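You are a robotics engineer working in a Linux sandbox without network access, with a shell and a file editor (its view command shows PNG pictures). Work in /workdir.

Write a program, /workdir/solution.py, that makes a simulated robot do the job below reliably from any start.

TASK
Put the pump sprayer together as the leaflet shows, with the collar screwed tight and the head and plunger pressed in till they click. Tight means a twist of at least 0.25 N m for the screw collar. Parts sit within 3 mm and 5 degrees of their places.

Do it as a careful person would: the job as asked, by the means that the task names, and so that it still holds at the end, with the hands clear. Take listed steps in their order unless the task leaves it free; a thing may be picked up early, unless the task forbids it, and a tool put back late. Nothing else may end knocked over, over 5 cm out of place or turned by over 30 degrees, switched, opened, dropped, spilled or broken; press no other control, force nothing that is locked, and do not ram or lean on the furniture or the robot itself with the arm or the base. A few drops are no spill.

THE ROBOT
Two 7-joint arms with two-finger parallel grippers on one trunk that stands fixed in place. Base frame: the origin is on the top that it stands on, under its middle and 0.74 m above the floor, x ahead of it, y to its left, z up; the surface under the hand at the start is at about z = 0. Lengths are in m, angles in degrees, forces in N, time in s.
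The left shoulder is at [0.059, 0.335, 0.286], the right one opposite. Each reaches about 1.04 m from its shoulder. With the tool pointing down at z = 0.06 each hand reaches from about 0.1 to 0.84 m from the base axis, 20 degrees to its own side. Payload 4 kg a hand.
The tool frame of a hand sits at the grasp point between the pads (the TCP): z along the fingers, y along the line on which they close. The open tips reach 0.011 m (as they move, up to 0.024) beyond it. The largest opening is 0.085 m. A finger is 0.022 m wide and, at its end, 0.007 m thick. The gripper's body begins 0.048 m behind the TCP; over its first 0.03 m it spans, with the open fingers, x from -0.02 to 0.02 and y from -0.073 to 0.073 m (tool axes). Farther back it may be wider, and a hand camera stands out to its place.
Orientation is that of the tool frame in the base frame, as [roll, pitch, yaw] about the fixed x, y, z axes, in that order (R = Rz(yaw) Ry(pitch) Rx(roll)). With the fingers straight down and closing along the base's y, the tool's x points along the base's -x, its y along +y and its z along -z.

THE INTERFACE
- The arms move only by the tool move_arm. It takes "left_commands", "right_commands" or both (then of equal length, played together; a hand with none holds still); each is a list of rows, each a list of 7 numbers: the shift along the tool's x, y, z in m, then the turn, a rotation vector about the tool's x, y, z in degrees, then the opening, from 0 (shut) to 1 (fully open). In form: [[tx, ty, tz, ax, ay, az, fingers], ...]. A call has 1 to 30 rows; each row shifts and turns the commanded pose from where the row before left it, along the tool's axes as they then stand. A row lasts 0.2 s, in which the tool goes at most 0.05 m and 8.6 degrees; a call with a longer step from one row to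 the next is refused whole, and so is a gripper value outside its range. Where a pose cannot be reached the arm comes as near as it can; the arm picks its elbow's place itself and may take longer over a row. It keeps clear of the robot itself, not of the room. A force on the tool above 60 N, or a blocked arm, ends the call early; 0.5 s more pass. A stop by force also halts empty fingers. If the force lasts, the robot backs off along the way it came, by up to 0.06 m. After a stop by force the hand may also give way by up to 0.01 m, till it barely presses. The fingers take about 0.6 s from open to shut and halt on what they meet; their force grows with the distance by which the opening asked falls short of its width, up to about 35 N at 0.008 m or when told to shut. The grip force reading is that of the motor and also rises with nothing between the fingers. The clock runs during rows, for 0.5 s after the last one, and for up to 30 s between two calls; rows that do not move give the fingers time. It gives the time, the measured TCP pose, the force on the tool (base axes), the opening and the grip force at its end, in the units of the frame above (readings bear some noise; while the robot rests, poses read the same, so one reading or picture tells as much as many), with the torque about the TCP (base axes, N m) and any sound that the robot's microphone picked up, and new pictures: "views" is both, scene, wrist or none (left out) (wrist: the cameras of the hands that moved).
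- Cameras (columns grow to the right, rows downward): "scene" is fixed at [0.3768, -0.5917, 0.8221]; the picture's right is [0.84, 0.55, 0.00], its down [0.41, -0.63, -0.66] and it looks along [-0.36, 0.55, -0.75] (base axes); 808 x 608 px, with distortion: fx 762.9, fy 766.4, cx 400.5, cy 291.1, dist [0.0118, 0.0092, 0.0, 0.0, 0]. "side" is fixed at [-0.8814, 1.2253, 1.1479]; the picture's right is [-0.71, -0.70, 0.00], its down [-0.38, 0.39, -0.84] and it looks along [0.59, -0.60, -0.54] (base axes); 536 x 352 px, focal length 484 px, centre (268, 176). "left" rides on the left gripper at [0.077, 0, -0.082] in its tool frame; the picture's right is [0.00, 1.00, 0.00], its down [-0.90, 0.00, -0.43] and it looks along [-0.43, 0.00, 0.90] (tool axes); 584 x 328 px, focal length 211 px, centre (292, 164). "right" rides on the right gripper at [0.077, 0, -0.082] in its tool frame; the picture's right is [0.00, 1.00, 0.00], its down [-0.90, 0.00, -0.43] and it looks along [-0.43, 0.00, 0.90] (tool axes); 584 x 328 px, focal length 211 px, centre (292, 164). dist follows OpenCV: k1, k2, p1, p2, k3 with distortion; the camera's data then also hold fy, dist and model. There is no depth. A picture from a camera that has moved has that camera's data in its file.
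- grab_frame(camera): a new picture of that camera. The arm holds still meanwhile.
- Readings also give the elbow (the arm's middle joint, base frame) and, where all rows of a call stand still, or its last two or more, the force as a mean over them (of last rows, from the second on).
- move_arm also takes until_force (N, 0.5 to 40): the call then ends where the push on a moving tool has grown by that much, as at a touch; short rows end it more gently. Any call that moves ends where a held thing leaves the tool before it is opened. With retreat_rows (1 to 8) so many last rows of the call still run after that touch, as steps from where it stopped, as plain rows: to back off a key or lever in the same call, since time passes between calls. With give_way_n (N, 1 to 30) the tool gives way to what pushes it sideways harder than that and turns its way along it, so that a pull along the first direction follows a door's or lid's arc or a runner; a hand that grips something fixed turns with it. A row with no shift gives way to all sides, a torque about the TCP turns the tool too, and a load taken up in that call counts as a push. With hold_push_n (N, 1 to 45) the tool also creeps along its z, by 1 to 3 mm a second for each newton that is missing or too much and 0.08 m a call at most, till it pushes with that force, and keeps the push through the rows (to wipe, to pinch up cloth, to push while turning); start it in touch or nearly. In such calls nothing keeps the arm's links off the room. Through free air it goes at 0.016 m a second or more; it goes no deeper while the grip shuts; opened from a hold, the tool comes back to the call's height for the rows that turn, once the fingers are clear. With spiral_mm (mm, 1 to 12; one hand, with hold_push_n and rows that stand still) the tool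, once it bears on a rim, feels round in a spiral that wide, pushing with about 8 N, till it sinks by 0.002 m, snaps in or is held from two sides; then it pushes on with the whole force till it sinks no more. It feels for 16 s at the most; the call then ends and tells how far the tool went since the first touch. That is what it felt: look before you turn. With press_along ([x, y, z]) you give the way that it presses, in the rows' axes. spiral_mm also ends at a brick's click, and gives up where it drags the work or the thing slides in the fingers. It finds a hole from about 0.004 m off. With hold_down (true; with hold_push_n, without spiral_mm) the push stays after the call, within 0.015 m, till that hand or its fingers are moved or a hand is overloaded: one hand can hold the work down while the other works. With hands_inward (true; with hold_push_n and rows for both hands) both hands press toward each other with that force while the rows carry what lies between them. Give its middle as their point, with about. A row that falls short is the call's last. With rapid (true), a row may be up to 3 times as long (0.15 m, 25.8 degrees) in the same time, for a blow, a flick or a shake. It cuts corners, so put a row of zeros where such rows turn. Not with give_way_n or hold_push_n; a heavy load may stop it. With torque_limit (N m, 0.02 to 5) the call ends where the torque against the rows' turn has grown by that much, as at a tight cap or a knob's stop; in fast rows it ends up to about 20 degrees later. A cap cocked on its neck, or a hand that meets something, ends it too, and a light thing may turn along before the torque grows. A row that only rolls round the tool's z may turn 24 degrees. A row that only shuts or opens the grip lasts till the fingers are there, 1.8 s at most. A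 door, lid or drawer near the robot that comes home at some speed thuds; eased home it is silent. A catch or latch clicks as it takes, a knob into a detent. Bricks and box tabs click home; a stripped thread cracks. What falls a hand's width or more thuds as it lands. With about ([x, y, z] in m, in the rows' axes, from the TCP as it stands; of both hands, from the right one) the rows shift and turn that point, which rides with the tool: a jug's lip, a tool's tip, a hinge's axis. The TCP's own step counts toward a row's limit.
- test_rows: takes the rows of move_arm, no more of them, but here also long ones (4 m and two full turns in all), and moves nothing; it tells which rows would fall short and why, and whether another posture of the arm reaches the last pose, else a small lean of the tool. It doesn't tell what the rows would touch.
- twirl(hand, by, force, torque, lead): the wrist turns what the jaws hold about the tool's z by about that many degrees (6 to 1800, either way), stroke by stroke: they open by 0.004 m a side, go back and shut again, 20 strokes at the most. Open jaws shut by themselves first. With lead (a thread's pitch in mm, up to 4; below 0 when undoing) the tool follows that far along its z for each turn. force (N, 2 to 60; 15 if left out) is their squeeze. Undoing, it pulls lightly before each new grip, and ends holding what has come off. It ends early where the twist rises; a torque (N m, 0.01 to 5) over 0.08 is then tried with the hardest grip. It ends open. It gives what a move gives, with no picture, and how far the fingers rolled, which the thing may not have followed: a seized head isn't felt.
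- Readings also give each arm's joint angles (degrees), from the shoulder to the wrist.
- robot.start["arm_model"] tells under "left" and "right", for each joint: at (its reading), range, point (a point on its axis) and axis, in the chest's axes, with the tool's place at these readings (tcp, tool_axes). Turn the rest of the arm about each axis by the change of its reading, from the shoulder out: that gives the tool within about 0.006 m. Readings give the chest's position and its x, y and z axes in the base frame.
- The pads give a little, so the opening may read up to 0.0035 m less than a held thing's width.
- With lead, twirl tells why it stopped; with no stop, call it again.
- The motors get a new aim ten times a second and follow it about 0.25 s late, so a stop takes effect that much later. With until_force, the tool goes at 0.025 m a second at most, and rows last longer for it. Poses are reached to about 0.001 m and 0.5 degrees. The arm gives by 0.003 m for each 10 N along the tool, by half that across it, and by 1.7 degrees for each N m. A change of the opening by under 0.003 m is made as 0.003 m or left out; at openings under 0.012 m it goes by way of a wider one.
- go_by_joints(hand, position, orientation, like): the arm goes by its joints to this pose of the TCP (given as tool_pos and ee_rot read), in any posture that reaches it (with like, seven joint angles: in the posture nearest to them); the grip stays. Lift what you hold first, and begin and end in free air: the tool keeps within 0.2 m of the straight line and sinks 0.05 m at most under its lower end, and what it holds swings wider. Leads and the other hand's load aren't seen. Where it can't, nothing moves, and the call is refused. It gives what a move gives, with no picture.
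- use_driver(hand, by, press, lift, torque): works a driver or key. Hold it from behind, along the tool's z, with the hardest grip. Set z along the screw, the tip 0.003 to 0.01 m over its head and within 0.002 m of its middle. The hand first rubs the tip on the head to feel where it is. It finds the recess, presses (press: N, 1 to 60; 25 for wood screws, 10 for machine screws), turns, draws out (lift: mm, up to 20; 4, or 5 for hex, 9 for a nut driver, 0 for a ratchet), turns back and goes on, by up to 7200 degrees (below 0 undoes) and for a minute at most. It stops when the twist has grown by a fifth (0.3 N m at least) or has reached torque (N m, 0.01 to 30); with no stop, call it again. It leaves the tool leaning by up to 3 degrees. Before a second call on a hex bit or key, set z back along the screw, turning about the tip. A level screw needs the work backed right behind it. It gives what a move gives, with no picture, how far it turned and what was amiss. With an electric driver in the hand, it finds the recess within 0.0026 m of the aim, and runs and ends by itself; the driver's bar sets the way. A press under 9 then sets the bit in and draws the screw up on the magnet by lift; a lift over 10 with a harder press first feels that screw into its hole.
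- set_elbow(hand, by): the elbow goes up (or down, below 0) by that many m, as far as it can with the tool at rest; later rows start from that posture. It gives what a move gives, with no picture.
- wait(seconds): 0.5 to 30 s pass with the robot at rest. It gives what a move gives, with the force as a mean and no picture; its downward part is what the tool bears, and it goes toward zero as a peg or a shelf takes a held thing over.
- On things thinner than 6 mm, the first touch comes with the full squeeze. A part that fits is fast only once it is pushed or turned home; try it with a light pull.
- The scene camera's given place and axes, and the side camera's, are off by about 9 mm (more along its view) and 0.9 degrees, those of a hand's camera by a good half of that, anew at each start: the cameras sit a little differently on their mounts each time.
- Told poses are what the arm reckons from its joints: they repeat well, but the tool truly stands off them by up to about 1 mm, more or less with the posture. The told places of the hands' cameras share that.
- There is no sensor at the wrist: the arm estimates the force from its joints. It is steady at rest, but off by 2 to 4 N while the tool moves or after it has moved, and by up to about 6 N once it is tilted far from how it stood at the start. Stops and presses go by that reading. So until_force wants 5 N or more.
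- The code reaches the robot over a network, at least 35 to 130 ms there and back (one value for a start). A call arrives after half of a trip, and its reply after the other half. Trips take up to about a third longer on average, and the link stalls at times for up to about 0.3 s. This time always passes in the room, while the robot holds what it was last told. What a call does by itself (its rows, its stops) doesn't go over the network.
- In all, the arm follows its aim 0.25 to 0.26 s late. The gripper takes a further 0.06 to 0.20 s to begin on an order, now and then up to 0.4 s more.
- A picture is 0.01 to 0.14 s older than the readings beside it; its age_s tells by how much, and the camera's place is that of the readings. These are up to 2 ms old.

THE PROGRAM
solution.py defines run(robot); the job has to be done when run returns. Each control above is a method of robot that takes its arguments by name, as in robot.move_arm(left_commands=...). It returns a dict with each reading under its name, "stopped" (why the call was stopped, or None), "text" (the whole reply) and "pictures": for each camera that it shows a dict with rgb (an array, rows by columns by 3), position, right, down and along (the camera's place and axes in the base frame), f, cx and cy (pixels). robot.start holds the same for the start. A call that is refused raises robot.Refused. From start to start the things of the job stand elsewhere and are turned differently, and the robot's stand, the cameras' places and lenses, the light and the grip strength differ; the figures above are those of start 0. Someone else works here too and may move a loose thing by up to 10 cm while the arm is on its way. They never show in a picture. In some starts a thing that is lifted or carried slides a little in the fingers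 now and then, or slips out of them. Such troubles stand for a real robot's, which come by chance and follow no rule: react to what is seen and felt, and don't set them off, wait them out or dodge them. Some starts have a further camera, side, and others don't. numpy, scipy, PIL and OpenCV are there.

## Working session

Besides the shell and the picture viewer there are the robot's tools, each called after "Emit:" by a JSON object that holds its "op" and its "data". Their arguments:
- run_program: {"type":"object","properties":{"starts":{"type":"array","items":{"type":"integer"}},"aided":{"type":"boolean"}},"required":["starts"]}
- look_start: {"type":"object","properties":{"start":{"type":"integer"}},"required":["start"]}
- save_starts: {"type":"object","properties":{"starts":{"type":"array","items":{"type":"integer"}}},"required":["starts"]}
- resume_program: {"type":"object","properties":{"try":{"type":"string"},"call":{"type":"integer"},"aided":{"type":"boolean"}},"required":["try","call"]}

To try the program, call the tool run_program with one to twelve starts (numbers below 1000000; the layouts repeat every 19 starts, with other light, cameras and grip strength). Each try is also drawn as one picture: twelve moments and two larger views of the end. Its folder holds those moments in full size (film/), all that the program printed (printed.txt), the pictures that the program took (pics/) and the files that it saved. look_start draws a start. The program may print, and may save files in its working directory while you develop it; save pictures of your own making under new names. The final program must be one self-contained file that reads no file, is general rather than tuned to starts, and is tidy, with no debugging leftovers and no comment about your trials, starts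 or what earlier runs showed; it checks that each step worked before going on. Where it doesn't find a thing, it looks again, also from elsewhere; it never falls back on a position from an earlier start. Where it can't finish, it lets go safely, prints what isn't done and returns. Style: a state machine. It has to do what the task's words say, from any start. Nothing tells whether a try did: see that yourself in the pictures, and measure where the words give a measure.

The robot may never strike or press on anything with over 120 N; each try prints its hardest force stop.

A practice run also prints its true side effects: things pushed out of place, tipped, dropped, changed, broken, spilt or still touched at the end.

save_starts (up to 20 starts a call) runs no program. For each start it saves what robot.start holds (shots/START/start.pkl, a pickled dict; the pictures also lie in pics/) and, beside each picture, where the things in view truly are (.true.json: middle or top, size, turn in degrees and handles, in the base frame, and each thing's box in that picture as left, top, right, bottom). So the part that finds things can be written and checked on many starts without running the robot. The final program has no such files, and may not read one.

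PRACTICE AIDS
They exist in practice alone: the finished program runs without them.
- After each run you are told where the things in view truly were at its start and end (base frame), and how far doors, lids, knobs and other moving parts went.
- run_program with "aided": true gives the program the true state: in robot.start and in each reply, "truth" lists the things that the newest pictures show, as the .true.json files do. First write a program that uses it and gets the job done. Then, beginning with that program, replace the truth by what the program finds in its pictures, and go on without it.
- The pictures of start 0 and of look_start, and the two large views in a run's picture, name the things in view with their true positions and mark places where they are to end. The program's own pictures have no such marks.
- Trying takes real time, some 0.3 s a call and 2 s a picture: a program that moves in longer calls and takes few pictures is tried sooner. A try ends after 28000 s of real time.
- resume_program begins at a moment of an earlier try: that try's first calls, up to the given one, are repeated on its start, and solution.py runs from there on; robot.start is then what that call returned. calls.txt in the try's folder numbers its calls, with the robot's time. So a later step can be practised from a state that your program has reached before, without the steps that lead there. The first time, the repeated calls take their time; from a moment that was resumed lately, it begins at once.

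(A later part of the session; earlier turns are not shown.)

```bash
cd /workdir; cat dev/p/10_geometry.py dev/p/15_parts.py dev/p/20_arm.py
```

```text
"""Assembles the pump sprayer: seal, barrel, screw collar, head and plunger, in the leaflet's order.

Lengths are in metres, angles in degrees and poses are 4 x 4 matrices in the base frame.
A part's frame sits in the middle of its top face, with z up along its axis.
"""
import collections
import heapq
import itertools
import math
from dataclasses import dataclass

import cv2
import numpy as np
from scipy.optimize import least_squares
from scipy.spatial.transform import Rotation


class Setback(Exception):
    """A step did not work out; the state machine decides what to try next."""
    cost = 1


class DeadEnd(Setback):
    """Every way to do a step has been weighed or tried in vain."""
    cost = 20


class Blocked(Setback):
    """An arm could not go the way that was planned."""


# ---------------------------------------------------------------- geometry

UP = np.array([0.0, 0.0, 1.0])


def frame(position=(0, 0, 0), axes=None):
    pose = np.eye(4)
    pose[:3, 3] = position
    if axes is not None:
        pose[:3, :3] = axes
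    return pose


def shift(x=0.0, y=0.0, z=0.0):
    return frame((x, y, z))


def turn(axis, degrees):
    return frame(axes=Rotation.from_euler(axis, degrees, degrees=True).as_matrix())


def raised(pose, height):
    return shift(z=height) @ pose


def pointing_down(position, heading, lean=0.0):
    """A tool pose with the fingers down and the camera standing out toward the heading."""
    return frame(position) @ turn("z", heading) @ turn("x", 180) @ turn("y", lean)


def twisted(twist):
    """The pose for a shift and a rotation vector in degrees, or a stack of poses for rows of them."""
    poses = np.tile(np.eye(4), (*twist.shape[:-1], 1, 1))
    poses[..., :3, 3] = twist[..., :3]
    poses[..., :3, :3] = Rotation.from_rotvec(twist[..., 3:], degrees=True).as_matrix()
    return poses


def twist_of(pose):
    return np.r_[pose[:3, 3], Rotation.from_matrix(pose[:3, :3]).as_rotvec(degrees=True)]


def moved(pose, points):
    """Points carried by a pose, or by each of a stack of poses."""
    offset = pose[:3, 3] if pose.ndim == 2 else pose[:, None, :3, 3]
    return np.asarray(points) @ np.swapaxes(pose[..., :3, :3], -1, -2) + offset


def bearing(vector):
    return math.degrees(math.atan2(vector[1], vector[0]))


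def wrapped(angle, period=360.0):
    return (angle + period / 2) % period - period / 2


def unit(vectors):
    return vectors / np.linalg.norm(vectors, axis=-1, keepdims=True)


def tilt(poses):
    """The angle between the vertical and the z axis of a pose, or of each of a stack of poses."""
    return np.degrees(np.arccos(np.clip(poses[..., 2, 2], -1, 1)))


def angle_between(a, b):
    return float(np.linalg.norm(twist_of(np.linalg.inv(a) @ b)[3:]))


def gap(a, b):
    """The level distance between two poses."""
    return float(np.linalg.norm(a[:2, 3] - b[:2, 3]))


class Solids:
    """Boxes with rounded edges; a rod is such a box without width."""

    def __init__(self):
        self.poses, self.halves, self.radii = [], [], []

    def box(self, pose, low, high, radius=0.0):
        low, high = np.array(low, float), np.array(high, float)
        self.poses.append(pose @ frame((low + high) / 2))
        self.halves.append((high - low) / 2)
        self.radii.append(radius)

    def rod(self, start, end, radius):
        along = np.subtract(end, start)
        axes = Rotation.align_vectors([along], [UP])[0].as_matrix()
        self.box(frame(start, axes), (0, 0, 0), (0, 0, np.linalg.norm(along)), radius)

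    def distance(self, points):
        poses = np.array(self.poses)
        local = (points[None] - poses[:, None, :3, 3]) @ poses[:, :3, :3]
        beyond = np.abs(local) - np.array(self.halves)[:, None]
        each = np.linalg.norm(np.maximum(beyond, 0), axis=2) + np.minimum(beyond.max(2), 0)
        return (each - np.array(self.radii)[:, None]).min(0)


class Chain:
    """The kinematics of one arm, from the robot's own description (joint angles in radians)."""

    def __init__(self, model, chest):
        self.rest = np.radians(model["at"])
        self.limits = np.radians(model["range"])
        self.points = moved(chest, model["point"])
        self.axes = unit(np.array(model["axis"])) @ chest[:3, :3].T
        tool_axes = Rotation.from_matrix(np.array(model["tool_axes"]).T).as_matrix()
        self.tool = chest @ frame(model["tcp"], tool_axes)
        self.cross = np.cross(np.eye(3)[None], self.axes[:, None])
        self.shoulder = self.points[1]

    def forward(self, joints):
        """The tool's pose, and a point on each joint's axis with that axis."""
        angles = (joints - self.rest)[:, None, None]
        turns = np.eye(3) + np.sin(angles) * self.cross + (1 - np.cos(angles)) * self.cross @ self.cross
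        spin, offset = np.eye(3), np.zeros(3)
        points, axes = np.empty((7, 3)), np.empty((7, 3))
        for i in range(7):
            points[i], axes[i] = spin @ self.points[i] + offset, spin @ self.axes[i]
            spin = spin @ turns[i]
            offset = points[i] - spin @ self.points[i]
        return frame(offset, spin) @ self.tool, points, axes

    def solve(self, goal, seed):
        """Joint angles for a pose, with the upper arm's roll as in the seed; None if out of reach."""
        joints = np.array(seed, float)
        for _ in range(50):
            pose, points, axes = self.forward(joints)
            twist = cv2.Rodrigues(goal[:3, :3] @ pose[:3, :3].T)[0].ravel()
            error = np.r_[goal[:3, 3] - pose[:3, 3], 0.3 * twist, 0.1 * (seed[2] - joints[2])]
            if np.abs(error).max() < 2e-4:
                joints = wrapped(joints, 2 * np.pi)
                spare = np.minimum(joints - self.limits[:, 0], self.limits[:, 1] - joints)
                straight = joints[3] < math.radians(15)
                return None if straight or spare.min() < math.radians(3) else joints
            slope = np.vstack([np.cross(axes, pose[:3, 3] - points).T, 0.3 * axes.T, 0.1 * np.eye(7)[2]])
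            step = np.linalg.solve(slope.T @ slope + 1e-5 * np.eye(7), slope.T @ error)
            joints += step * min(1.0, 0.4 / np.abs(step).max())
        return None

    def posture(self, goal):
        """The plain elbow-up posture for a pose, or None."""
        wrist = moved(goal, (0, 0, -WRIST_TO_TOOL))
        swing = math.radians(bearing(wrist - self.shoulder)) * np.sign(self.axes[0, 2])
        seed = np.array([swing, 0.4, 0.0, 1.6, 0.0, 1.1, 0.0])
        seed[6] = math.radians(wrapped(bearing(self.forward(seed)[0][:3, 0]) - bearing(goal[:3, 0])))
        return self.solve(goal, seed)


# ---------------------------------------------------------------- the hand's shape

WRIST_TO_TOOL = 0.309
FULL_OPENING = 0.085


def fingertip(width):
    """How far the fingertips reach beyond the tool point at this opening."""
    return math.sqrt(0.057 ** 2 - (width / 2 - 0.005) ** 2) - 0.0326


def finger_balls(width):
    """The fingers as rows of x, y, z and radius in the tool frame."""
    return np.array([(x, side * (width / 2 + 0.006), fingertip(width) - back, 0.0075)
                     for side in (-1, 1) for x in (-0.005, 0.005) for back in (0.0075, 0.019, 0.031)])


def hand_balls(width):
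    """The rest of the hand: linkage, palm, wrist and camera."""
    balls = [(0, 0, -back, 0.042) for back in (0.115, 0.145, 0.175, 0.205, 0.24, 0.275)]
    balls += [(0.083, 0, -0.094, 0.023), (0.055, 0, -0.112, 0.016)]
    balls += [(-0.044, 0, -0.09, 0.022), (-0.044, 0, -0.11, 0.022)]
    for side in (-1, 1):
        balls += [(0, side * (width / 2 + 0.02), fingertip(width) - 0.05, 0.018),
                  (0, side * 0.053, -0.055, 0.02), (0, side * 0.053, -0.078, 0.02),
                  (0, side * 0.015, -0.072, 0.028), (0.06, side * 0.028, -0.153, 0.026)]
    return np.array(balls)


def link_balls(points):
    """The upper arm and the forearm, given the points on the joints' axes."""
    shoulder, elbow, wrist = points[1], points[3], points[5]
    balls = [(*(shoulder + (elbow - shoulder) * s), 0.05) for s in np.linspace(0.3, 0.9, 5)]
    balls += [(*(elbow + (wrist - elbow) * s), 0.048) for s in np.linspace(0.2, 0.8, 4)]
    return np.array(balls + [(*elbow, 0.07), (*wrist, 0.06)])


def clearance(solids, poses, balls):
    """The least distance between the solids and balls that ride on a pose, or on each of many poses."""
    centres = moved(poses, balls[:, :3])
    return (solids.distance(centres.reshape(-1, 3)).reshape(centres.shape[:-1]) - balls[:, 3]).min(-1)



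# ---------------------------------------------------------------- the parts

@dataclass(frozen=True, eq=False)
class Handle:
    """A round place where the fingers can close on a part."""
    pose: np.ndarray    # its middle in the part's frame, with z along its axis
    width: float
    bite: float         # how far the fingertips reach past its middle
    leans: range = range(-70, 71, 5)    # of the tool against its axis
    headings: range = range(0, 360, 5)

    @property
    def opening(self):
        return self.width + 0.022

    def grasp(self, heading, lean):
        """The tool's pose in the part's frame."""
        middle = (0, 0, 0.005 * abs(math.sin(math.radians(lean))))
        return self.pose @ pointing_down(middle, heading, lean) @ shift(z=self.bite - fingertip(self.width))

    def squared(self, grip):
        """The part's pose in the tool frame once the pads have centred this place and lie flat on it."""
        held, between_pads = grip @ self.pose, (1, 0, 1)
        spin = Rotation.align_vectors([held[:3, 2] * between_pads], [held[:3, 2]])[0].as_matrix()
        return frame(held[:3, 3] * between_pads, spin @ held[:3, :3]) @ np.linalg.inv(self.pose)


@dataclass(frozen=True, eq=False)
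class Part:
    name: str
    host: str           # the thing on whose axis it goes
    handle: Handle      # by which it is put in
    spares: tuple       # handles by which it can be moved when it has fallen
    stored: float       # the height of the top face where it waits
    lift: float         # how far it has to rise to come free
    gates: tuple        # heights of the top face over the neck at which an edge has to find a hole
    seat: float         # the height of the top face over the neck when it is in place
    push: float         # the force that takes it home
    balls: tuple        # its shape, as rows of x, y, z and radius
    rests: tuple        # the ways to rest on the table, the handiest first
    clicks: bool = False


def resting(height, tip=0.0, roll=0.0):
    return shift(z=height) @ turn("y", tip) @ turn("x", roll)


def crosswise(axis, width, heights):
    """Handles along a rod, which the fingers take from the side."""
    leans = (*range(-120, -59, 10), *range(60, 121, 10))
    return tuple(Handle(axis @ shift(z=height), width, min(0.008, 0.002 + width / 3), leans) for height in heights)


LANCE = resting(-0.0122, tip=90)

SEAL = Part("seal", "bottle", Handle(shift(z=-0.003), 0.040, 0.005),
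            spares=(Handle(resting(-0.009, 180), 0.030, 0.004),),
            stored=0.012, lift=0.04, gates=(0.012,), seat=0.004, push=8.0,
            balls=((0, 0, -0.012, 0.02),),
            rests=(resting(0.012), resting(0, 180)))
BARREL = Part("barrel", "bottle", Handle(shift(z=-0.016), 0.024, 0.012),
              spares=crosswise(frame(), 0.025, (-0.06, -0.088)) + crosswise(frame(), 0.0065, (-0.12, -0.145)),
              stored=0.170, lift=0.135, gates=(0.160, 0.106), seat=0.044, push=10.0,
              balls=((0, 0, -0.012, 0.013), (0, 0, -0.038, 0.02), (0, 0, -0.065, 0.013), (0, 0, -0.09, 0.013),
                     (0, 0, -0.12, 0.008), (0, 0, -0.148, 0.008), (0, 0, -0.16, 0.008)),
              rests=(resting(0.024, 83.4), resting(0.072, 64), resting(0.112, 46), resting(0.013, 100),
                     resting(0.156), resting(0.286)))
COLLAR = Part("collar", "barrel", Handle(shift(z=-0.009), 0.052, 0.008),
              spares=(Handle(resting(-0.013, 180), 0.052, 0.008),),
              stored=0.022, lift=0.04, gates=(0.066, 0.047, 0.030), seat=0.021, push=8.0,
              balls=((0, 0, -0.018, 0.028),),
              rests=(resting(0.022), resting(0, 180)))
HEAD = Part("head", "barrel", Handle(shift(z=-0.012), 0.038, 0.011, headings=(0, 180)),
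            spares=crosswise(LANCE, 0.011, (0.034, 0.058)),
            stored=0.040, lift=0.05, gates=(0.075,), seat=0.044, push=30.0, clicks=True,
            balls=((0, 0, -0.018, 0.021), (-0.035, 0, -0.013, 0.014), (-0.06, 0, -0.013, 0.014),
                   (-0.083, 0, -0.013, 0.014), (0.035, 0, -0.013, 0.01), (0.06, 0, -0.013, 0.01),
                   (0.086, 0, -0.013, 0.01)),
            rests=(resting(0.031), resting(0.019, roll=90), resting(0.019, roll=-90), resting(0, roll=180)))
PLUNGER = Part("plunger", "head", Handle(shift(z=-0.009), 0.034, 0.009),
               spares=crosswise(frame(), 0.008, (-0.042, -0.065, -0.09)),
               stored=0.158, lift=0.11, gates=(0.162,), seat=0.072, push=25.0, clicks=True,
               balls=((0, 0, -0.016, 0.018), (0, 0, -0.05, 0.011), (0, 0, -0.08, 0.011), (0, 0, -0.108, 0.011)),
               rests=(resting(0.018, 84.9), resting(0.118), resting(0.056, 65), resting(0.084, 47),
                      resting(0.016, 102), resting(0.248)))
STEPS = (SEAL, BARREL, COLLAR, HEAD, PLUNGER)

NECK_HEIGHT = 0.129
COLLAR_TIGHT = 0.012    # the collar's top over the neck once it is screwed down
THREAD_PITCH = 3.0      # mm
TIGHTENING = 0.4        # N m


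def balls_at(part, pose):
    balls = np.array(part.balls)
    return np.c_[moved(pose, balls[:, :3]), balls[:, 3]]


def middle_of(part, pose):
    return balls_at(part, pose)[:, :3].mean(0)


def lift_from(part, pose):
    """How far to lift a part from this pose; one that stands high up is free already."""
    return min(part.lift, max(0.02, 0.31 - pose[2, 3]))


# ---------------------------------------------------------------- moving the arms

class Link:
    """The robot's controls, its latest readings and the sounds that it has heard."""

    def __init__(self, robot):
        self.robot = robot
        self.readings = robot.start
        self.sounds = []

    def call(self, control, **arguments):
        try:
            reply = getattr(self.robot, control)(**arguments)
        except self.robot.Refused as refusal:
            raise Blocked(f"{control} was refused: {refusal}") from refusal
        if "left_tool_pos" in reply:
            self.readings = reply
        if reply.get("heard"):
            self.sounds.append(str(reply["heard"]))
        return reply


class Arm:
    """One arm with its gripper: readings and plain moves."""

    def __init__(self, link, side):
        start = link.readings
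        self.link, self.side = link, side
        self.chain = Chain(start["arm_model"][side], frame(start["chest position"], np.array(start["chest axes"]).T))
        self.opening = FULL_OPENING
        self.camera = None
        outward = np.sign(self.chain.shoulder[1])
        self.rest = pointing_down((0.3, 0.6 * outward, 0.38), 45 * outward)

    def reading(self, name):
        return self.link.readings[f"{self.side}_{name}"]

    @property
    def pose(self):
        return frame(self.reading("tool_pos")) @ turn("xyz", self.reading("ee_rot"))

    @property
    def joints(self):
        return np.radians(self.reading("joint angles"))

    @property
    def width(self):
        return self.reading("gripper_width")

    def rows(self, start, goal, step=0.04):
        way = goal[:3, 3] - start[:3, 3]
        spin = Rotation.from_matrix(start[:3, :3].T @ goal[:3, :3]).as_rotvec()
        count = max(1, math.ceil(np.linalg.norm(way) / step), math.ceil(math.degrees(np.linalg.norm(spin)) / 8))
        axes = [start[:3, :3] @ Rotation.from_rotvec(spin * i / count).as_matrix() for i in range(count)]
        return [[*(a.T @ way / count), *np.degrees(spin / count)] for a in axes]

    def commands(self, rows):
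        fingers = min(1.0, self.opening / FULL_OPENING)
        return {f"{self.side}_commands": [[*map(float, row), fingers] for row in rows]}

    def move(self, rows, **options):
        for first in range(0, len(rows), 30):
            reply = self.link.call("move_arm", **self.commands(rows[first:first + 30]), **options)
            if any("out of reach" in key for key in reply):
                raise Blocked(f"the {self.side} arm fell short")
            if reply["stopped"]:
                break
        return reply

    def line(self, goal, step=0.04, **options):
        return self.move(self.rows(self.pose, goal, step), **options)

    def pause(self, rows=1, **options):
        return self.move([[0] * 6] * rows, **options)

    def set_opening(self, width):
        self.opening = width
        return self.pause(2)

    def rise(self, height):
        """Goes straight up by so much, or as far as the arm reaches."""
        goals = (raised(self.pose, up) for up in np.arange(height, 0, -0.02))
        goal = next((pose for pose in goals if self.chain.solve(pose, self.joints) is not None), self.pose)
        return self.line(goal, step=0.02)

    def feel(self, goal, force):
        """Goes slowly toward a pose; tells whether something stopped the tool on the way."""
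        return bool(self.line(goal, step=0.005, until_force=force)["stopped"])

    def press(self, force, rows, way=-UP, **options):
        return self.pause(rows, hold_push_n=force, press_along=(way @ self.pose[:3, :3]).tolist(), **options)

    def look(self):
        picture = self.pause(views="wrist")["pictures"][self.side]
        self.camera = self.camera or Camera(picture, self.pose)
        return View(picture, self.camera, self.pose, self.width)

    def swing(self, goal, joints):
        """Turns the joints evenly to a posture, or has the tool trace that path if the robot will not."""
        angles = Rotation.from_matrix(goal[:3, :3]).as_euler("xyz", degrees=True)
        try:
            return self.link.call("go_by_joints", hand=self.side, position=goal[:3, 3].tolist(),
                                  orientation=angles.tolist(), like=np.degrees(joints).tolist())
        except Blocked:
            between = [self.chain.forward(each)[0] for each in np.linspace(self.joints, joints, 9)[1:-1]]
            path = [self.pose, *between, goal]
            return self.move([row for start, end in zip(path, path[1:]) for row in self.rows(start, end, 0.03)])
```

```bash
cd /workdir; cat dev/p/30_plan.py dev/p/40_shapes.py
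```

```text
# ---------------------------------------------------------------- planning

LOOK_HEIGHT = 0.06
SPOTS = np.array([(x, y, 0.0) for x in np.arange(0.12, 0.37, 0.06) for y in np.arange(-0.24, 0.25, 0.06)])
ATTITUDES = np.array([pointing_down((0, 0, 0), 0, lean) @ turn("x", roll)
                      for lean in range(-40, 66, 5) for roll in range(-40, 41, 5) if abs(roll) + abs(lean) / 2 <= 40])


class Table(dict):
    """The poses of the things that have been seen, by name."""

    def covers(self, without):
        """The bodies that may hide a thing from a camera, each with its pose."""
        return [(body, pose) for name, pose in self.items() if name != without for body in SHAPES.get(name, ())]

    def solids(self, without=None):
        solids = Solids()
        solids.box(frame(), (0.68, -1, 0), (1, 1, 1))
        if "bottle" in self:
            solids.box(self["bottle"], (0, 0, -0.1), (0, 0, -0.057), 0.046)
            solids.box(self["bottle"], (0, 0, -0.03), (0, 0, -0.018), 0.02)
        if "nest" in self:
            solids.box(self["nest"], (-0.07, -0.07, -NECK_HEIGHT), (0.07, 0.07, -0.12))
            solids.box(self["nest"], (-0.056, -0.056, -NECK_HEIGHT), (0.056, 0.056, -0.1))
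        if "rack" in self:
            solids.box(self["rack"], (-0.046, -0.033, 0), (0.102, 0.033, 0.13))
        if "board" in self:
            solids.box(self["board"], (-0.093, -0.03, 0), (0.034, 0.03, 0.009))
        if "leaflet" in self:
            solids.box(self["leaflet"] @ turn("y", 30), (0, -0.22, 0), (0.1, 0.22, 0.32))
        for part in STEPS:
            if part.name in self and part is not without:
                for *centre, radius in part.balls:
                    solids.box(self[part.name], centre, centre, radius)
        return solids


class Space:
    """The room that one arm has to move in."""

    def __init__(self, arm, other_arm, other_joints, table, without=None):
        self.arm = arm
        self.things = table.solids(without)
        self.things.box(frame(), (-0.09, -0.03, 0), (0.067, 0.03, 0.102))
        self.body = Solids()
        self.body.rod((0, 0, 0), (0, 0, 0.03), 0.047)
        self.body.rod((0.005, 0, 0.1), (-0.27, 0, 1.0), 0.018)
        for each in (arm, other_arm):
            self.body.rod(each.chain.shoulder * (1, 1, 0), each.chain.shoulder, 0.05)
        points = other_arm.chain.forward(other_joints)[1]
        for joint in (1, 3):
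            self.body.rod(points[joint], points[joint + 2], 0.055)
        room = np.minimum(self.things.distance(SPOTS), self.body.distance(SPOTS))
        self.free_spots = SPOTS[np.argsort(-room)[:4]]
        self.things.box(frame(), (-1, -1, -0.1), (1, 1, 0))

    def spare(self, poses, width, joints=None, load=None, caution=0.0):
        """The least room left, beyond the safety margins, with the tool at a pose or at each of many."""
        fingers, hand = finger_balls(width), hand_balls(width)
        if load is not None:
            hand = np.r_[hand, load]
        tips = clearance(self.things, poses, fingers) - 0.0015      # they may come close to what lies below them
        flanks = clearance(self.things, raised(poses, 0.01), fingers) - 0.001 - 2 * caution
        spare = np.min([np.where(tips < 0, tips, flanks),
                        clearance(self.things, poses, hand) - 0.005 - caution,
                        clearance(self.body, poses, np.r_[fingers, hand]) - 0.011], axis=0)
        if joints is not None:
            links = link_balls(self.arm.chain.forward(joints)[1])
            spare = min(spare, *(clearance(solids, frame(), links) - 0.01 for solids in (self.things, self.body)))
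        return spare

    def reach(self, pose, width, rise):
        """The postures at a pose and straight above it, with the least room on the way; None if out of reach."""
        postures = [self.arm.chain.posture(pose)]
        poses = [raised(pose, height) for height in np.linspace(0, rise, 4)]
        for each in poses[1:]:
            if postures[-1] is not None:
                postures.append(self.arm.chain.solve(each, postures[-1]))
        if postures[-1] is None:
            return None
        return postures, min(self.spare(each, width, joints) for each, joints in zip(poses, postures))

    def free_between(self, start, end, width, load):
        steps = max(2, math.ceil(math.degrees(np.abs(end - start)[:6].max()) / 2),
                    math.ceil(math.degrees(abs(end[6] - start[6])) / 8))
        return all(self.spare(self.arm.chain.forward(joints)[0], width, joints, load, caution=0.012) > 0
                   for joints in np.linspace(start, end, steps))

    def gateways(self, pose, joints, width, load):
        """Poses near this one that a straight move reaches, as (distance, pose, posture)."""
        inward = unit((np.array([0.25, 0.0, 0.0]) - pose[:3, 3]) * (1, 1, 0) + (1e-6, 0, 0))
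        found = [(0.0, pose, joints)]
        for direction in (UP, -pose[:3, 2], unit(UP + inward)):
            posture = joints
            for distance in np.arange(0.02, 0.31, 0.02):
                gate = frame(direction * distance) @ pose
                posture = self.arm.chain.solve(gate, posture)
                if posture is None or (direction is not UP and self.spare(gate, width, posture, load) < 0):
                    break
                if round(distance * 100) % 6 == 4:
                    found.append((distance + 0.05 * (direction is not UP), gate, posture))
        return found

    def route(self, joints, goal, width, load):
        """A straight move out, a swing of the joints and a straight move in; None if there is none."""
        posture = self.arm.chain.posture(goal)
        if posture is None:
            return None
        exits = self.gateways(self.arm.chain.forward(joints)[0], joints, width, load)
        entries = self.gateways(goal, posture, width, load)
        for out, into in sorted(itertools.product(exits, entries), key=lambda pair: pair[0][0] + pair[1][0]):
            if self.free_between(out[2], into[2], width, load):
                return out, into
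        return None


def strain(postures):
    """A cost for postures close to the limits of the elbow and the wrist."""
    angles = np.degrees(postures)
    return (max(0, angles[:, 3].max() - 137) / 8 + max(0, 50 - angles[:, 3].min()) / 20
            + max(0, np.abs(angles[:, 6]).max() - 120) / 100)


def crowding(spare):
    return 200 * max(0.0, 0.012 - spare)


def travel(space, goal, load=None, detour=True):
    """Takes the tool to a pose in free air, clear of everything known.

    The arm picks its own elbow in a straight move, so the way is planned afresh after each one.
    """
    arm = space.arm
    for _ in range(4):
        route = space.route(arm.joints, goal, arm.width, load)
        if route is None:
            break
        (way_out, exit_pose, _), (way_in, entry_pose, posture) = route
        if way_out:
            check_free(arm.line(exit_pose))
            continue
        check_free(arm.swing(entry_pose, posture))
        if way_in:
            check_free(arm.line(goal, step=0.03))
        return
    if not detour:
        raise Blocked(f"the {arm.side} arm has no free way")
    middle = np.array([0.25, 0.0, 0.38])
    travel(space, pointing_down(middle, bearing(middle - arm.chain.shoulder)), load, detour=False)
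    travel(space, goal, load, detour=False)


def check_free(reply):
    if reply["stopped"]:
        raise Blocked(f"a move was cut short: {reply['stopped']}")
    return reply


def best_placing(space, part, grasp, target, wrist):
    """The target of a held part, turned about the bottle's axis to suit the arm; None if there is no way."""
    options = []
    for spin in range(0, 360, 20) if part is not HEAD else (0,):
        turned = target @ turn("z", spin)
        way = space.reach(raised(turned, part.seat) @ grasp, part.handle.opening,
                          max(part.gates[0] - part.seat + 0.02, LOOK_HEIGHT))
        if way and way[1] >= 0:
            postures, spare = way
            options.append((strain(postures) + crowding(spare) + abs(postures[-1][6] - wrist) / 10, turned))
    return min(options, key=lambda option: option[0], default=(0, None))[1]


def upset(part, grips):
    """How far a held part would be from its handiest way to rest, for each of the hand's attitudes over the table."""
    return np.abs(tilt(ATTITUDES @ grips[..., None, :, :]) - tilt(part.rests[0])) + (180 - tilt(ATTITUDES)) / 10


def layings(space, part, grip, opening):
    """The tool's poses that set a held part down on a free spot, beginning with its handiest way to rest."""
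    for attitude in ATTITUDES[np.argsort(upset(part, grip))]:
        balls = balls_at(part, attitude @ grip)
        over_spot = frame((*-balls[0, :2], 0.003 - (balls[:, 2] - balls[:, 3]).min())) @ attitude
        poses = np.array([frame(spot) @ turn("z", heading) @ over_spot
                          for spot in space.free_spots for heading in range(0, 360, 45)])
        with_part = space.spare(raised(poses, 0.01), opening, load=balls_at(part, grip))
        for pose in poses[np.minimum(space.spare(poses, opening), with_part) >= 0]:
            way = space.reach(pose, opening, LOOK_HEIGHT)
            if way and way[1] >= 0 and strain(way[0]) < 1:
                yield pose


def grasps(spaces, busy_arm, part, place, handles, bother):
    """The ways in which an arm can take a part, as (space, handle, grasp, wrist angle), the easiest first.

    The function bother rates a stack of grasps by how well they suit what comes next.
    """
    queue, order, rise = [], itertools.count(), max(lift_from(part, place), LOOK_HEIGHT)
    for handle, space in itertools.product(handles, spaces):
        candidates = np.array([handle.grasp(*angles) for angles in itertools.product(handle.headings, handle.leans)])
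        costs = bother(candidates) + 0.5 * (space.arm is not busy_arm)
        spares = np.min([space.spare(raised(place, up) @ candidates, handle.opening) for up in (0, 0.03)], axis=0)
        queue += [(cost + crowding(spare), next(order), cost, space, handle, grasp, None)
                  for cost, spare, grasp in zip(costs, spares, candidates) if spare >= 0]
    heapq.heapify(queue)
    while queue:
        _, number, cost, space, handle, grasp, wrist = heapq.heappop(queue)
        if wrist is not None:
            yield space, handle, grasp, wrist
        elif (way := space.reach(place @ grasp, handle.opening, rise)) and way[1] >= 0:
            postures, spare = way
            total = cost + crowding(spare) + strain(postures) + abs(postures[0][6]) / 20
            heapq.heappush(queue, (total, number, cost, space, handle, grasp, postures[-1][6]))


def direct_plans(spaces, busy_arm, part, place, target):
    """Ways to take a part so that it can be put in at once, as (arm, handle, grasp)."""
    def slant(candidates):
        angle = 180 - np.minimum(tilt(candidates), tilt(place @ candidates))
        return angle / 10 + 0.3 * (angle > 1) + 0.2 * (candidates[:, 2, 0] < -0.01)

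    for space, handle, grasp, wrist in grasps(spaces, busy_arm, part, place, [part.handle], slant):
        if best_placing(space, part, grasp, target, wrist) is not None:
            yield space.arm, handle, grasp


def laying_plans(spaces, busy_arm, part, place):
    """Ways to take a part so that it can be set down more handily, as (arm, handle, grasp)."""
    def remainder(candidates):
        return upset(part, np.linalg.inv(candidates)).min(1) / 10 + (180 - tilt(place @ candidates)) / 30

    for space, handle, grasp, _ in grasps(spaces, busy_arm, part, place, part.spares, remainder):
        if next(layings(space, part, np.linalg.inv(grasp), handle.opening), None) is not None:
            yield space.arm, handle, grasp



# ---------------------------------------------------------------- what things look like

EDGE_SPACING = 0.002


def circle(radius, height, spacing):
    """Points round a level circle, and the tangents there."""
    angles = np.linspace(0, 2 * np.pi, max(12, round(2 * np.pi * radius / spacing)), endpoint=False)
    outward = np.c_[np.cos(angles), np.sin(angles), 0 * angles]
    return radius * outward + height * UP, np.cross(UP, outward)


def segment(start, end, spacing):
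    """Points along a straight line, and the tangents there."""
    count = min(60, max(1, round(np.linalg.norm(end - start) / spacing)))
    return start + np.outer((np.arange(count) + 0.5) / count, end - start), np.tile(unit(end - start), (count, 1))


def crossing(start, way, low, high):
    """The shares of their way at which rays enter and leave the space between two planes."""
    way = np.where(np.abs(way) < 1e-9, 1e-9, way)
    return np.sort([(low - start) / way, (high - start) / way], axis=0)


class Body:
    """A simple solid of one colour. With rounded edges it is a smaller core grown by that rounding."""

    def __init__(self, colour, rounding, pose):
        self.colour, self.rounding, self.pose = colour, rounding, pose

    def contour(self, eye):
        """Points on the edges that the body shows to an eye, and the tangents there."""
        points, tangents = map(np.vstack, zip(*self.edges(eye)))
        if not self.rounding:
            seen = ~self.hides(points, eye, -2e-4)
            return points[seen], tangents[seen]
        outward = unit(np.cross(tangents, eye - points))
        outward *= np.sign(((points - points.mean(0)) * outward).sum(1, keepdims=True))
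        outermost = (points * outward).sum(1) > (outward @ points.T).max(1) - 1e-4
        return (points + self.rounding * outward)[outermost], tangents[outermost]


class Drum(Body):
    """A cylinder about its own z axis, hollow if it has a bore."""

    def __init__(self, colour, radius, top, bottom, bore=0.0, rounding=0.0, pose=frame()):
        super().__init__(colour, rounding, pose)
        self.radius, self.top, self.bottom, self.bore = radius - rounding, top - rounding, bottom + rounding, bore

    def edges(self, eye):
        near, far = sorted((self.top, self.bottom), key=lambda height: abs(eye[2] - height))
        curves = [circle(self.radius, height, EDGE_SPACING) for height in (near, far)]
        if self.bore:
            curves.append(circle(self.bore, near, EDGE_SPACING))
        if math.hypot(*eye[:2]) > 1.5 * self.radius:
            spread = math.degrees(math.acos(self.radius / math.hypot(*eye[:2])))
            for side in (-1, 1):
                ends = moved(turn("z", bearing(eye) + side * spread), [(self.radius, 0, near), (self.radius, 0, far)])
                curves.append(segment(*ends, 2 * EDGE_SPACING))
        return curves

    def skin(self):
        ends = [((self.radius + self.bore) / 2, height) for height in (self.top, self.bottom)]
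        walls = [(self.radius, height) for height in np.linspace(self.top, self.bottom, 4)[1:3]]
        return np.vstack([circle(radius, height, 0.008)[0] for radius, height in ends + walls])

    def hides(self, points, eye, margin):
        way = eye - points
        a, b = (way[:, :2] ** 2).sum(1) + 1e-12, (points[:, :2] * way[:, :2]).sum(1)

        def within(radius):
            root = np.sqrt(np.maximum(b ** 2 - a * ((points[:, :2] ** 2).sum(1) - radius ** 2), 0))
            return (-b - root) / a, (-b + root) / a

        level = crossing(points[:, 2], way[:, 2], self.bottom - margin, self.top + margin)
        wall, hole = within(self.radius + margin), within(self.bore and self.bore - margin)
        enter, leave = np.maximum(np.maximum(level[0], wall[0]), 0), np.minimum(np.minimum(level[1], wall[1]), 1)
        return (enter < leave) & ((enter < hole[0]) | (leave > hole[1]))


class Block(Body):
    """A box between two corners."""

    def __init__(self, colour, low, high, rounding=0.0, pose=frame()):
        super().__init__(colour, rounding, pose)
        self.low, self.high = np.add(low, rounding), np.subtract(high, rounding)

    def edges(self, eye):
        return [segment(np.array(corner), np.where(np.arange(3) == axis, self.high, corner), EDGE_SPACING)
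                for corner in itertools.product(*zip(self.low, self.high)) for axis in range(3)
                if corner[axis] == self.low[axis] and self.high[axis] - self.low[axis] > 0.005]

    def skin(self):
        ticks = (0, 0.06, 0.35, 0.65, 0.94, 1)
        shares = [share for share in itertools.product(ticks, repeat=3) if share.count(0) + share.count(1) == 1]
        return self.low + np.array(shares) * (self.high - self.low)

    def hides(self, points, eye, margin):
        enter, leave = crossing(points, eye - points, self.low - margin, self.high + margin)
        return np.maximum(enter.max(1), 0) < np.minimum(leave.min(1), 1)


SHAPES = {
    "leaflet": (Block("white", (0, -0.212, 0), (0.003, 0.212, 0.305), pose=turn("y", 30)),),
    "rack": (Block("wood", (-0.046, -0.033, 0), (0.102, 0.033, 0.129)),),
    "nest": (Block("wood", (-0.07, -0.07, -0.129), (0.07, 0.07, -0.121)),),
    "bottle": (Drum("white", 0.0203, 0, -0.024, bore=0.0155), Drum("white", 0.0462, -0.022, -0.124, rounding=0.027)),
    "seal": (Drum("red", 0.0202, 0, -0.003, bore=0.0131), Drum("red", 0.015, -0.003, -0.012, bore=0.0131)),
    "barrel": (Drum("grey", 0.0115, 0, -0.0365, bore=0.0091), Drum("grey", 0.0198, -0.0362, -0.0384),
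               Drum("grey", 0.0126, -0.038, -0.102), Drum("grey", 0.003, -0.102, -0.157)),
    "collar": (Drum("dark", 0.0261, 0, -0.0216, bore=0.021), Drum("dark", 0.022, -0.0001, -0.003, bore=0.0129)),
    "head": (Drum("green", 0.0189, 0, -0.029, bore=0.0119),
             Block("green", (-0.0916, -0.0107, -0.02), (-0.017, 0.0107, -0.0038), rounding=0.006),
             Block("dark", (-0.0573, -0.0067, -0.0069), (-0.0268, 0.0067, 0.0002), rounding=0.003),
             Drum("green", 0.0056, 0.072, 0.016, pose=LANCE), Drum("yellow", 0.0075, 0.0848, 0.0717, pose=LANCE)),
    "plunger": (Drum("yellow", 0.0169, 0, -0.0187, rounding=0.004), Drum("dark", 0.0137, -0.018, -0.0263),
                Drum("grey", 0.0042, -0.026, -0.107), Drum("red", 0.0084, -0.1058, -0.1146, rounding=0.001)),
}


def finger_blocks(width):
    """The fingers and their linkage in the tool frame, a little oversize."""
    tip = fingertip(width)
    return [Block("dark", low, high, pose=turn("z", side)) for side in (0, 180) for low, high in (
        ((-0.013, width / 2 - 0.0005, tip - 0.045), (0.013, width / 2 + 0.011, tip + 0.002)),
        ((-0.018, width / 2 + 0.006, -0.09), (0.018, width / 2 + 0.026, tip - 0.02)),
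        ((-0.022, width / 2 + 0.002, -0.09), (0.022, width / 2 + 0.036, tip - 0.042)))]
```

```bash
cd /workdir; cat dev/p/45_vision.py dev/p/50_finding.py
```

```text
# ---------------------------------------------------------------- seeing

EDGE_ERROR = 0.15       # pixels by which a whole outline may be off
FEWEST_POINTS = 25


def ramp(values, zero, one):
    return np.clip((values - zero) / (one - zero), 0, 1)


def colour_maps(rgb):
    """For each colour's name, how well each pixel fits it, from 0 to 1."""
    red, green, blue = np.log(cv2.GaussianBlur(rgb, (0, 0), 0.7) + 8).transpose(2, 0, 1)
    hue, chroma = np.degrees(np.arctan2(green - blue, red - green)), np.hypot(green - blue, red - green)
    light = rgb.mean(2) / np.median(rgb[:len(rgb) * 2 // 3].mean(2))
    plain = ramp(chroma, 0.2, 0.12)

    def tinted(middle, spread, least):
        return ramp(np.abs(hue - middle), spread + 6, spread) * ramp(chroma, least - 0.1, least)

    return {"red": tinted(4, 20, 0.4), "yellow": tinted(82, 15, 0.4), "green": tinted(118, 18, 0.3),
            "wood": tinted(54, 14, 0.25), "white": plain * ramp(light, 0.95, 1.25),
            "grey": plain * ramp(light, 0.2, 0.35) * ramp(light, 1.65, 1.4),
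            "dark": ramp(chroma, 0.3, 0.2) * ramp(light, 0.95, 0.75)}


class Camera:
    """A hand camera's place on the tool, and the gains that make the brightest things in a picture white."""

    def __init__(self, picture, tool):
        axes = Rotation.from_matrix(np.array([picture[name] for name in ("right", "down", "along")]).T)
        self.mount = self.told_mount = np.linalg.inv(tool) @ frame(picture["position"], axes.as_matrix())
        pixels = picture["rgb"].reshape(-1, 3)
        white = pixels[pixels.min(1) >= np.percentile(pixels.min(1), 95)].mean(0)
        self.gains = white.mean() / white


class View:
    """One picture of a hand camera, taken with the tool at a known pose."""

    def __init__(self, picture, camera, tool, width):
        rgb = np.minimum(picture["rgb"] * camera.gains, 255 * camera.gains.min()).astype(np.float32)
        self.camera, self.tool = camera, tool
        self.focal, self.middle = picture["f"], np.array([picture["cx"], picture["cy"]]) - 0.5
        self.size = np.array(rgb.shape[1::-1])
        self.fingers = [(block, tool) for block in finger_blocks(width)]
        self.colours = colour_maps(rgb)
        smooth = cv2.GaussianBlur(np.sqrt(rgb + 4), (0, 0), 0.7)
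        self.slopes = [cv2.Scharr(smooth, -1, dx, 1 - dx, scale=1 / 32) for dx in (1, 0)]
        across = [((self.slopes[0] * math.cos(a) + self.slopes[1] * math.sin(a)) ** 2).sum(2)
                  for a in np.arange(8) * np.pi / 8]
        self.edges = np.array([ramp(np.sqrt(across[k]) - np.sqrt(across[k - 4]), 0.05, 0.5) for k in range(8)])

    @property
    def eye(self):
        return moved(self.tool, self.camera.mount[:3, 3])

    def project(self, points):
        local = moved(np.linalg.inv(self.tool @ self.camera.mount), points)
        return self.focal * local[..., :2] / np.maximum(local[..., 2:], 0.01) + self.middle

    def lookup(self, image, pixels, *layer):
        """The image's values at the nearest pixels; 0 outside the picture."""
        whole = np.rint(pixels).astype(int)
        inside = np.clip(whole, 0, self.size - 1)
        return image[(*layer, inside[..., 1], inside[..., 0])] * (whole == inside).all(-1)

    def shows(self, points, bodies=()):
        """Which points lie in the picture and behind neither the fingers nor the given (body, pose) pairs."""
        pixels = self.project(points)
        seen = ((pixels > 2) & (pixels < self.size - 3)).all(1)
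        for body, pose in (*self.fingers, *bodies) if seen.any() else ():
            local = moved(np.linalg.inv(pose @ body.pose), np.vstack([points, self.eye]))
            seen &= ~body.hides(local[:-1], local[-1], 0.8 * body.rounding + 2e-4)
        return seen

    def contrast(self, pixels, normals):
        """How sharply the colour changes along the normals, at pixels that need not be whole."""
        slopes = [cv2.remap(slope, pixels.astype(np.float32), None, cv2.INTER_CUBIC) for slope in self.slopes]
        return np.linalg.norm(slopes[0] * normals[..., :1] + slopes[1] * normals[..., 1:], axis=-1)


class Outline:
    """The edges and coloured spots that a thing at a pose should show in a view, in the thing's frame."""

    def __init__(self, view, shape, pose, covers=()):
        self.view, self.pose = view, pose
        points, tangents, self.spots, whole = [], [], [], 0
        for body in shape:
            others = [(other, pose) for other in shape if other is not body] + list(covers)
            eye = moved(np.linalg.inv(pose @ body.pose), view.eye)
            (edge, along), skin = body.contour(eye), body.skin()
            skin = skin[~body.hides(skin, eye, -2e-4)]
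            edge_seen, skin_seen = np.split(view.shows(moved(pose @ body.pose, np.r_[edge, skin]), others), [len(edge)])
            points.append(moved(body.pose, edge[edge_seen]))
            tangents.append(along[edge_seen] @ body.pose[:3, :3].T)
            self.spots.append((body.colour, moved(body.pose, skin[skin_seen])))
            whole += len(edge)
        self.points = np.vstack(points)
        self.share = len(self.points) / whole
        here, ahead = (view.project(moved(pose, self.points + step * np.vstack(tangents))) for step in (0, 1e-4))
        self.normals = unit((ahead - here)[:, ::-1] * (1, -1) + 1e-12)
        self.targets = self.weights = None

    def scores(self, poses):
        """How well the picture bears the thing out, from 0 to 1, at each of many poses near this one."""
        view, spots = self.view, sum(len(points) for _, points in self.spots)
        scores = np.zeros(len(poses))
        if len(self.points) < FEWEST_POINTS or spots < 6:
            return scores
        colour = sum(view.lookup(view.colours[name], view.project(moved(poses, points))).sum(1)
                     for name, points in self.spots) / spots
        hopeful = colour > 0.25
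        layers = np.rint(np.arctan2(self.normals[:, 1], self.normals[:, 0]) / (np.pi / 8)).astype(int) % 8
        edges = view.lookup(view.edges, view.project(moved(poses[hopeful], self.points)), layers)
        scores[hopeful] = colour[hopeful] * edges.mean(1)
        return scores

    def snap(self, reach):
        """Pairs each point with the sharpest edge within so many pixels of it."""
        offsets = np.arange(-reach - 0.25, reach + 0.3, 0.25)
        pixels = self.view.project(moved(self.pose, self.points))
        profile = self.view.contrast(pixels[:, None] + offsets[:, None] * self.normals[:, None], self.normals[:, None])
        inner = profile[:, 1:-1]
        peaks = inner * ((inner > profile[:, :-2]) & (inner >= profile[:, 2:]))
        best = (peaks * np.exp(-(offsets[1:-1] / reach) ** 2)).argmax(1)
        self.targets = pixels + offsets[1:-1][best, None] * self.normals
        self.weights = ramp(peaks[np.arange(len(best)), best], 0.1, 0.6)
        return self

    def errors(self, pose, slack=0.7):
        """Weighted misses of the paired points; those beyond the slack, in pixels, count for less and less."""
        misses = ((self.view.project(moved(pose, self.points)) - self.targets) * self.normals).sum(1)
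        eased = np.sign(misses) * slack * np.sqrt(np.log1p((misses / slack) ** 2))
        return eased * self.weights / (EDGE_ERROR * math.sqrt(len(misses)))


def solve(errors, leeway, start):
    """The likeliest changes, given the errors that they leave and how large each may be expected to be."""
    leeway, changes = np.asarray(leeway, float), np.array(start, float)
    free = leeway > 0

    def residuals(shares):
        changes[free] = shares * leeway[free]
        return np.r_[errors(changes), shares]

    residuals(least_squares(residuals, changes[free] / leeway[free], method="lm", xtol=1e-4).x)
    return changes


def refine(views, shape, pose, about, leeway, covers=(), start=None):
    """Fits a thing's pose to the edges in the views.

    The leeway tells how far it may be from the given pose, as shifts and turns in the frame about.
    The search begins at the pose start, if there is one.
    """
    relative = np.linalg.inv(about) @ pose
    twist = np.zeros(6) if start is None else twist_of(np.linalg.inv(about) @ start @ np.linalg.inv(relative))
    for reach in (3.0, 2.0, 1.5):
        outlines = [Outline(view, shape, about @ twisted(twist) @ relative, covers) for view in views]
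        outlines = [outline.snap(reach) for outline in outlines if len(outline.points) >= FEWEST_POINTS]
        if outlines:
            twist = solve(lambda each: np.concatenate([o.errors(about @ twisted(each) @ relative) for o in outlines]),
                          leeway, twist)
    return about @ twisted(twist) @ relative


def score(views, shape, pose, covers=()):
    return scan(views, shape, pose, frame(), frame()[None], covers)[0]


def grid(*spans):
    """Poses on a grid; each span is the twist's index, how far it goes either way and its step."""
    ticks = [[0.0]] * 6
    for index, reach, step in spans:
        ticks[index] = np.arange(-round(reach / step), round(reach / step) + 1) * step
    return twisted(np.stack(np.meshgrid(*ticks), -1).reshape(-1, 6))


def scan(views, shape, pose, about, moves, covers=()):
    """The best of many moves of a thing, made in the frame about, as (score, pose)."""
    poses = about @ moves @ (np.linalg.inv(about) @ pose)
    scores = np.mean([Outline(view, shape, pose, covers).scores(poses) for view in views], axis=0)
    return scores.max(), poses[scores.argmax()]


def follow(views, shape, pose, about, stages, leeway, covers=()):
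    """Scans the stages' moves one after another and then fits the edges; gives (score, pose)."""
    start = pose
    for moves in stages:
        start = scan(views, shape, start, about, moves, covers)[1]
    pose = refine(views, shape, pose, about, leeway, covers, start)
    return score(views, shape, pose, covers), pose


def highest(options):
    return max(options, key=lambda option: option[0], default=(0.0, None))


def best_few(options, count, least=0.0):
    """The poses of the best among (score, pose) pairs."""
    return [pose for fit, pose in sorted(options, key=lambda option: -option[0])[:count] if fit > least]


# ---------------------------------------------------------------- finding things

SEEN = 0.3              # the score from which a thing counts as seen
SURE = 0.55             # the score at which a search ends early
DOUBT = 0.04            # how much better a slide or a tilt has to fit the picture to be believed
LANDMARKS = ("bottle", *(part.name for part in STEPS))
CELL = 0.04
CELLS = np.stack(np.meshgrid(np.arange(-0.08, 0.62, CELL), np.arange(-0.6, 0.62, CELL), [0.0]), -1).reshape(-1, 3)


def cells_near(pose, radius):
    return CELLS[np.linalg.norm(CELLS[:, :2] - pose[:2, 3], axis=1) < radius]


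def has_heading(name, pose):
    """Whether a thing at this pose looks different once it is turned about the vertical."""
    return name == "head" or abs(pose[2, 2]) < 0.99


def level_moves(view, name, pose, reach):
    step = 1.3 * np.linalg.norm(pose[:3, 3] - view.eye) / view.focal
    return grid((0, reach, step), (1, reach, step), (5, 10 * has_heading(name, pose), 2.5))


def locate(view, name, pose, reach, covers):
    """A thing within reach of where it is expected, at the same height; gives (score, pose)."""
    leeway = (0.02, 0.02, 0, 0, 0, 10 * has_heading(name, pose))
    moves = level_moves(view, name, pose, reach)
    return follow([view], SHAPES[name], pose, frame(pose[:3, 3]), [moves], leeway, covers)


def colour_matches(view, shape, stance, cells):
    """For the cells where a thing's colours stand out best from what is round it, the pose at which they do."""
    skins = [moved(stance @ body.pose, body.skin()) for body in shape]
    around = (np.vstack(skins)[:, None] + circle(0.012, 0, 0.01)[0]).reshape(-1, 3)
    for body in shape:
        local = moved(np.linalg.inv(stance @ body.pose), np.vstack([around - 0.2 * UP, 100 * UP]))
        around = around[~body.hides(local[:-1], local[-1], 0.005 + body.rounding)]

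    def tint(colour, poses, points, count):
        sample = points[np.linspace(0, len(points) - 1, count).astype(int)]
        return view.lookup(view.colours[colour], view.project(moved(poses, sample))).mean(1)

    found, moves = [], grid((0, 0.016, 0.008), (1, 0.016, 0.008), (5, 180, 7.5))
    for poses in (frame(cell) @ moves for cell in cells):
        own = np.mean([tint(body.colour, poses, skin, 7) for body, skin in zip(shape, skins)], axis=0)
        scores = own * (1 - tint(shape[0].colour, poses, around, 20)) ** 2
        found.append((scores.max(), poses[scores.argmax()] @ stance))
    return best_few(found, 10)


def candidates(view, name, stance, covers, cells):
    """The likeliest places of a thing in these cells of the table, given how it would stand or lie at the origin."""
    shape = SHAPES[name]
    points = (cells[:, None] + (grid((0, 0.018, 0.0045), (1, 0.018, 0.0045)) @ stance)[:, :3, 3]).reshape(-1, 3)
    tint = view.lookup(view.colours[shape[0].colour], view.project(points))
    tint[tint > 0] *= view.shows(points[tint > 0] + 0.005 * UP, covers)
    cells = cells[tint.reshape(len(cells), -1).mean(1) > 0.02]
    turning = has_heading(name, stance)
    poses = colour_matches(view, shape, stance, cells) if turning else [frame(cell) @ stance for cell in cells]
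    found = [scan([view], shape, pose, frame(pose[:3, 3]), level_moves(view, name, pose, CELL / 2), covers)
             for pose in poses]
    return [locate(view, name, pose, 0.006, covers)[1] for pose in best_few(found, 4, SEEN / 2)]


def search(views, name, height, covers, cells=CELLS):
    """An upright thing with its top at this height, judged by the two views that show it best; gives (score, pose)."""
    found = []
    for view in views:
        for pose in candidates(view, name, shift(z=height), covers, cells):
            fits = sorted(locate(other, name, pose, 0.003, covers)[0] for other in views)
            found.append((np.mean(fits[-2:]), pose))
        if highest(found)[0] > SURE:
            break
    return highest(found)


def evidence(views, shape, pose, covers):
    """A thing's score in all the views together; it stays low for one that would be mostly hidden."""
    outlines = [Outline(view, shape, pose, covers) for view in views]
    weights = np.array([outline.share ** 2 for outline in outlines])
    return weights @ [outline.scores(pose[None])[0] for outline in outlines] / (weights.sum() + 0.1)


def find_loose(views, part, covers, cells, enough):
    """A part that stands, lies or leans in these cells; gives (score, pose) as soon as a score is enough."""
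    shape, found = SHAPES[part.name], []
    for stance in part.rests:
        level = (0.003, 0.003, 0, 0, 0, 3 * has_heading(part.name, stance))
        rough = [(evidence(views, shape, pose, covers), pose)
                 for view in views for pose in candidates(view, part.name, stance, covers, cells)]
        for pose in best_few(rough, 2):
            pose = refine(views, shape, pose, frame(middle_of(part, pose)), level, covers)
            found.append((evidence(views, shape, pose, covers) + DOUBT, pose))
        if highest(found)[0] > enough:
            return highest(found)
    stages = [grid(*[(axis, 0.01, 0.002) for axis in (0, 1, 2)]), grid(*[(axis, 12, 3) for axis in (3, 4, 5)])]
    for pose in best_few(found, 3):
        for _ in range(2):
            pose = follow(views, shape, pose, frame(middle_of(part, pose)), stages, [0.01] * 3 + [10] * 3, covers)[1]
        found.append((evidence(views, shape, pose, covers), pose))
    DBG[:]=found
    return highest(found)
DBG=[]

def find_leaflet(views):
    """The leaflet, by the step from the table to the white sheet at its lower corners; gives (score, pose)."""
    sheet = SHAPES["leaflet"][0]
    half = sheet.high[1]

    def fits(poses, margin):
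        pairs = [((0, y, margin), (0, y, -margin)) for y in np.linspace(-0.19, 0.19, 12)]
        pairs += [((0, side * (half - margin), z), (0, side * (half + margin), z))
                  for side in (-1, 1) for z in (0.03, 0.07, 0.11, 0.15)]
        inside, outside = (moved(poses @ sheet.pose, points) for points in zip(*pairs))
        steps = [view.lookup(view.colours["white"], view.project(inside))
                 * (1 - view.lookup(view.colours["white"], view.project(outside))) for view in views]
        return np.mean(steps, axis=(0, 2))

    pose = shift(x=0.4)
    for step, spans in ((0.012, (0.24, 0.3, 45)), (0.004, (0.02, 0.04, 6))):
        poses = pose @ grid((0, spans[0], step), (1, spans[1], step), (5, spans[2], 250 * step))
        scores = fits(poses, 1.2 * step)
        pose = poses[scores.argmax()]
    return scores.max(), pose


def find_nest(views, bottle, covers):
    """The square nest under the bottle. Its x axis is the side, to the left of the label, where the nozzle goes."""
    turns = [frame(bottle[:3, 3]) @ turn("z", heading) for heading in range(45, 135, 2)]
    fit, pose = highest((score(views, SHAPES["nest"], each, covers), each) for each in turns)
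    return fit, refine(views, SHAPES["nest"], pose, pose, (0, 0, 0, 0, 0, 3), covers)


def calibrate(views, table, names):
    """Fits the camera's place on the tool together with the places of the named things; gives the latter."""
    camera, poses = views[0].camera, [table[name] for name in names]
    leeway = np.ravel([(0.003, 0.003, 0.007, 0.35, 0.35, 0.35)]
                      + [(0.02, 0.02, 0, 0, 0, 3 * (name == "head")) for name in names])
    changes = np.zeros(len(leeway))

    def adopt(values):
        mount, *moves = twisted(values.reshape(-1, 6))
        camera.mount = camera.told_mount @ mount
        return [pose @ move for pose, move in zip(poses, moves)]

    for reach in (0.024, 0.004):
        outlines, places = [], adopt(changes)
        for view, (index, name) in itertools.product(views, enumerate(names)):
            fit, pose = locate(view, name, places[index], reach, table.covers(name))
            if fit > SEEN:
                outlines.append((index, Outline(view, SHAPES[name], pose, table.covers(name)).snap(1.5)))
        if len(outlines) < len(views) - 1:
            raise Setback("too little was recognised to calibrate the camera")

        def errors(values, slack):
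            trial = adopt(values)
            return np.concatenate([outline.errors(trial[index], slack) for index, outline in outlines])

        for slack in (4.0, 0.7):
            changes = solve(lambda values: errors(values, slack), leeway, changes)
    return dict(zip(names, adopt(changes)))


def track(view, part, grip):
    """Where a held part sits after any slide between the fingers, as (score, pose in the tool frame)."""
    shape, held = SHAPES[part.name], view.tool @ grip
    about = view.tool @ frame((grip @ part.handle.pose)[:3, 3])
    spin = 2.0 if part is HEAD else 0.0
    fit, still = follow([view], shape, held, about, [], (4e-4, 3e-4, 3e-4, 0.3, 0.3, spin / 4))
    shifts, tilts = grid((0, 0.015, 7e-4), (2, 0.03, 7e-4)), grid((3, 9, 0.4), (4, 16, 0.4))
    slid = [follow([view], shape, held, about, stages, (0.003, 5e-4, 0.01, 1.5, 1.5, spin))
            for stages in ((shifts, tilts), (tilts, shifts), (grid((5, 7 * spin, 0.5)), grid((2, 0.03, 5e-4)), tilts))]
    fit, pose = highest([(fit + DOUBT, still), *slid])
    return fit, np.linalg.inv(view.tool) @ pose


def sighting(views, part, seat, covers):
    """How a part sits on the bottle, given its pose if it were home; gives (score, pose)."""
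    shape, spin = SHAPES[part.name], 3.0 * (part is HEAD)
    rise = (part.gates[0] - part.seat) / 2
    heights = shift(z=rise) @ grid((0, 0.003, 0.001), (1, 0.003, 0.001), (2, rise + 0.008, 7e-4), (5, 2 * spin, 2))
    pose = scan(views, shape, seat, seat, heights, covers)[1]
    tilts, shifts = grid((3, 20, 2), (4, 20, 2), (2, 0.004, 0.001)), grid(*[(axis, 0.004, 7e-4) for axis in range(3)])
    fit, level = follow(views, shape, pose, pose, [], (0.003, 0.003, 0.003, 1, 1, spin), covers)
    cocked = follow(views, shape, pose, pose, [tilts, shifts], (0.003, 0.003, 0.003, 8, 8, spin), covers)
    return highest([(fit + DOUBT, level), cocked])
```

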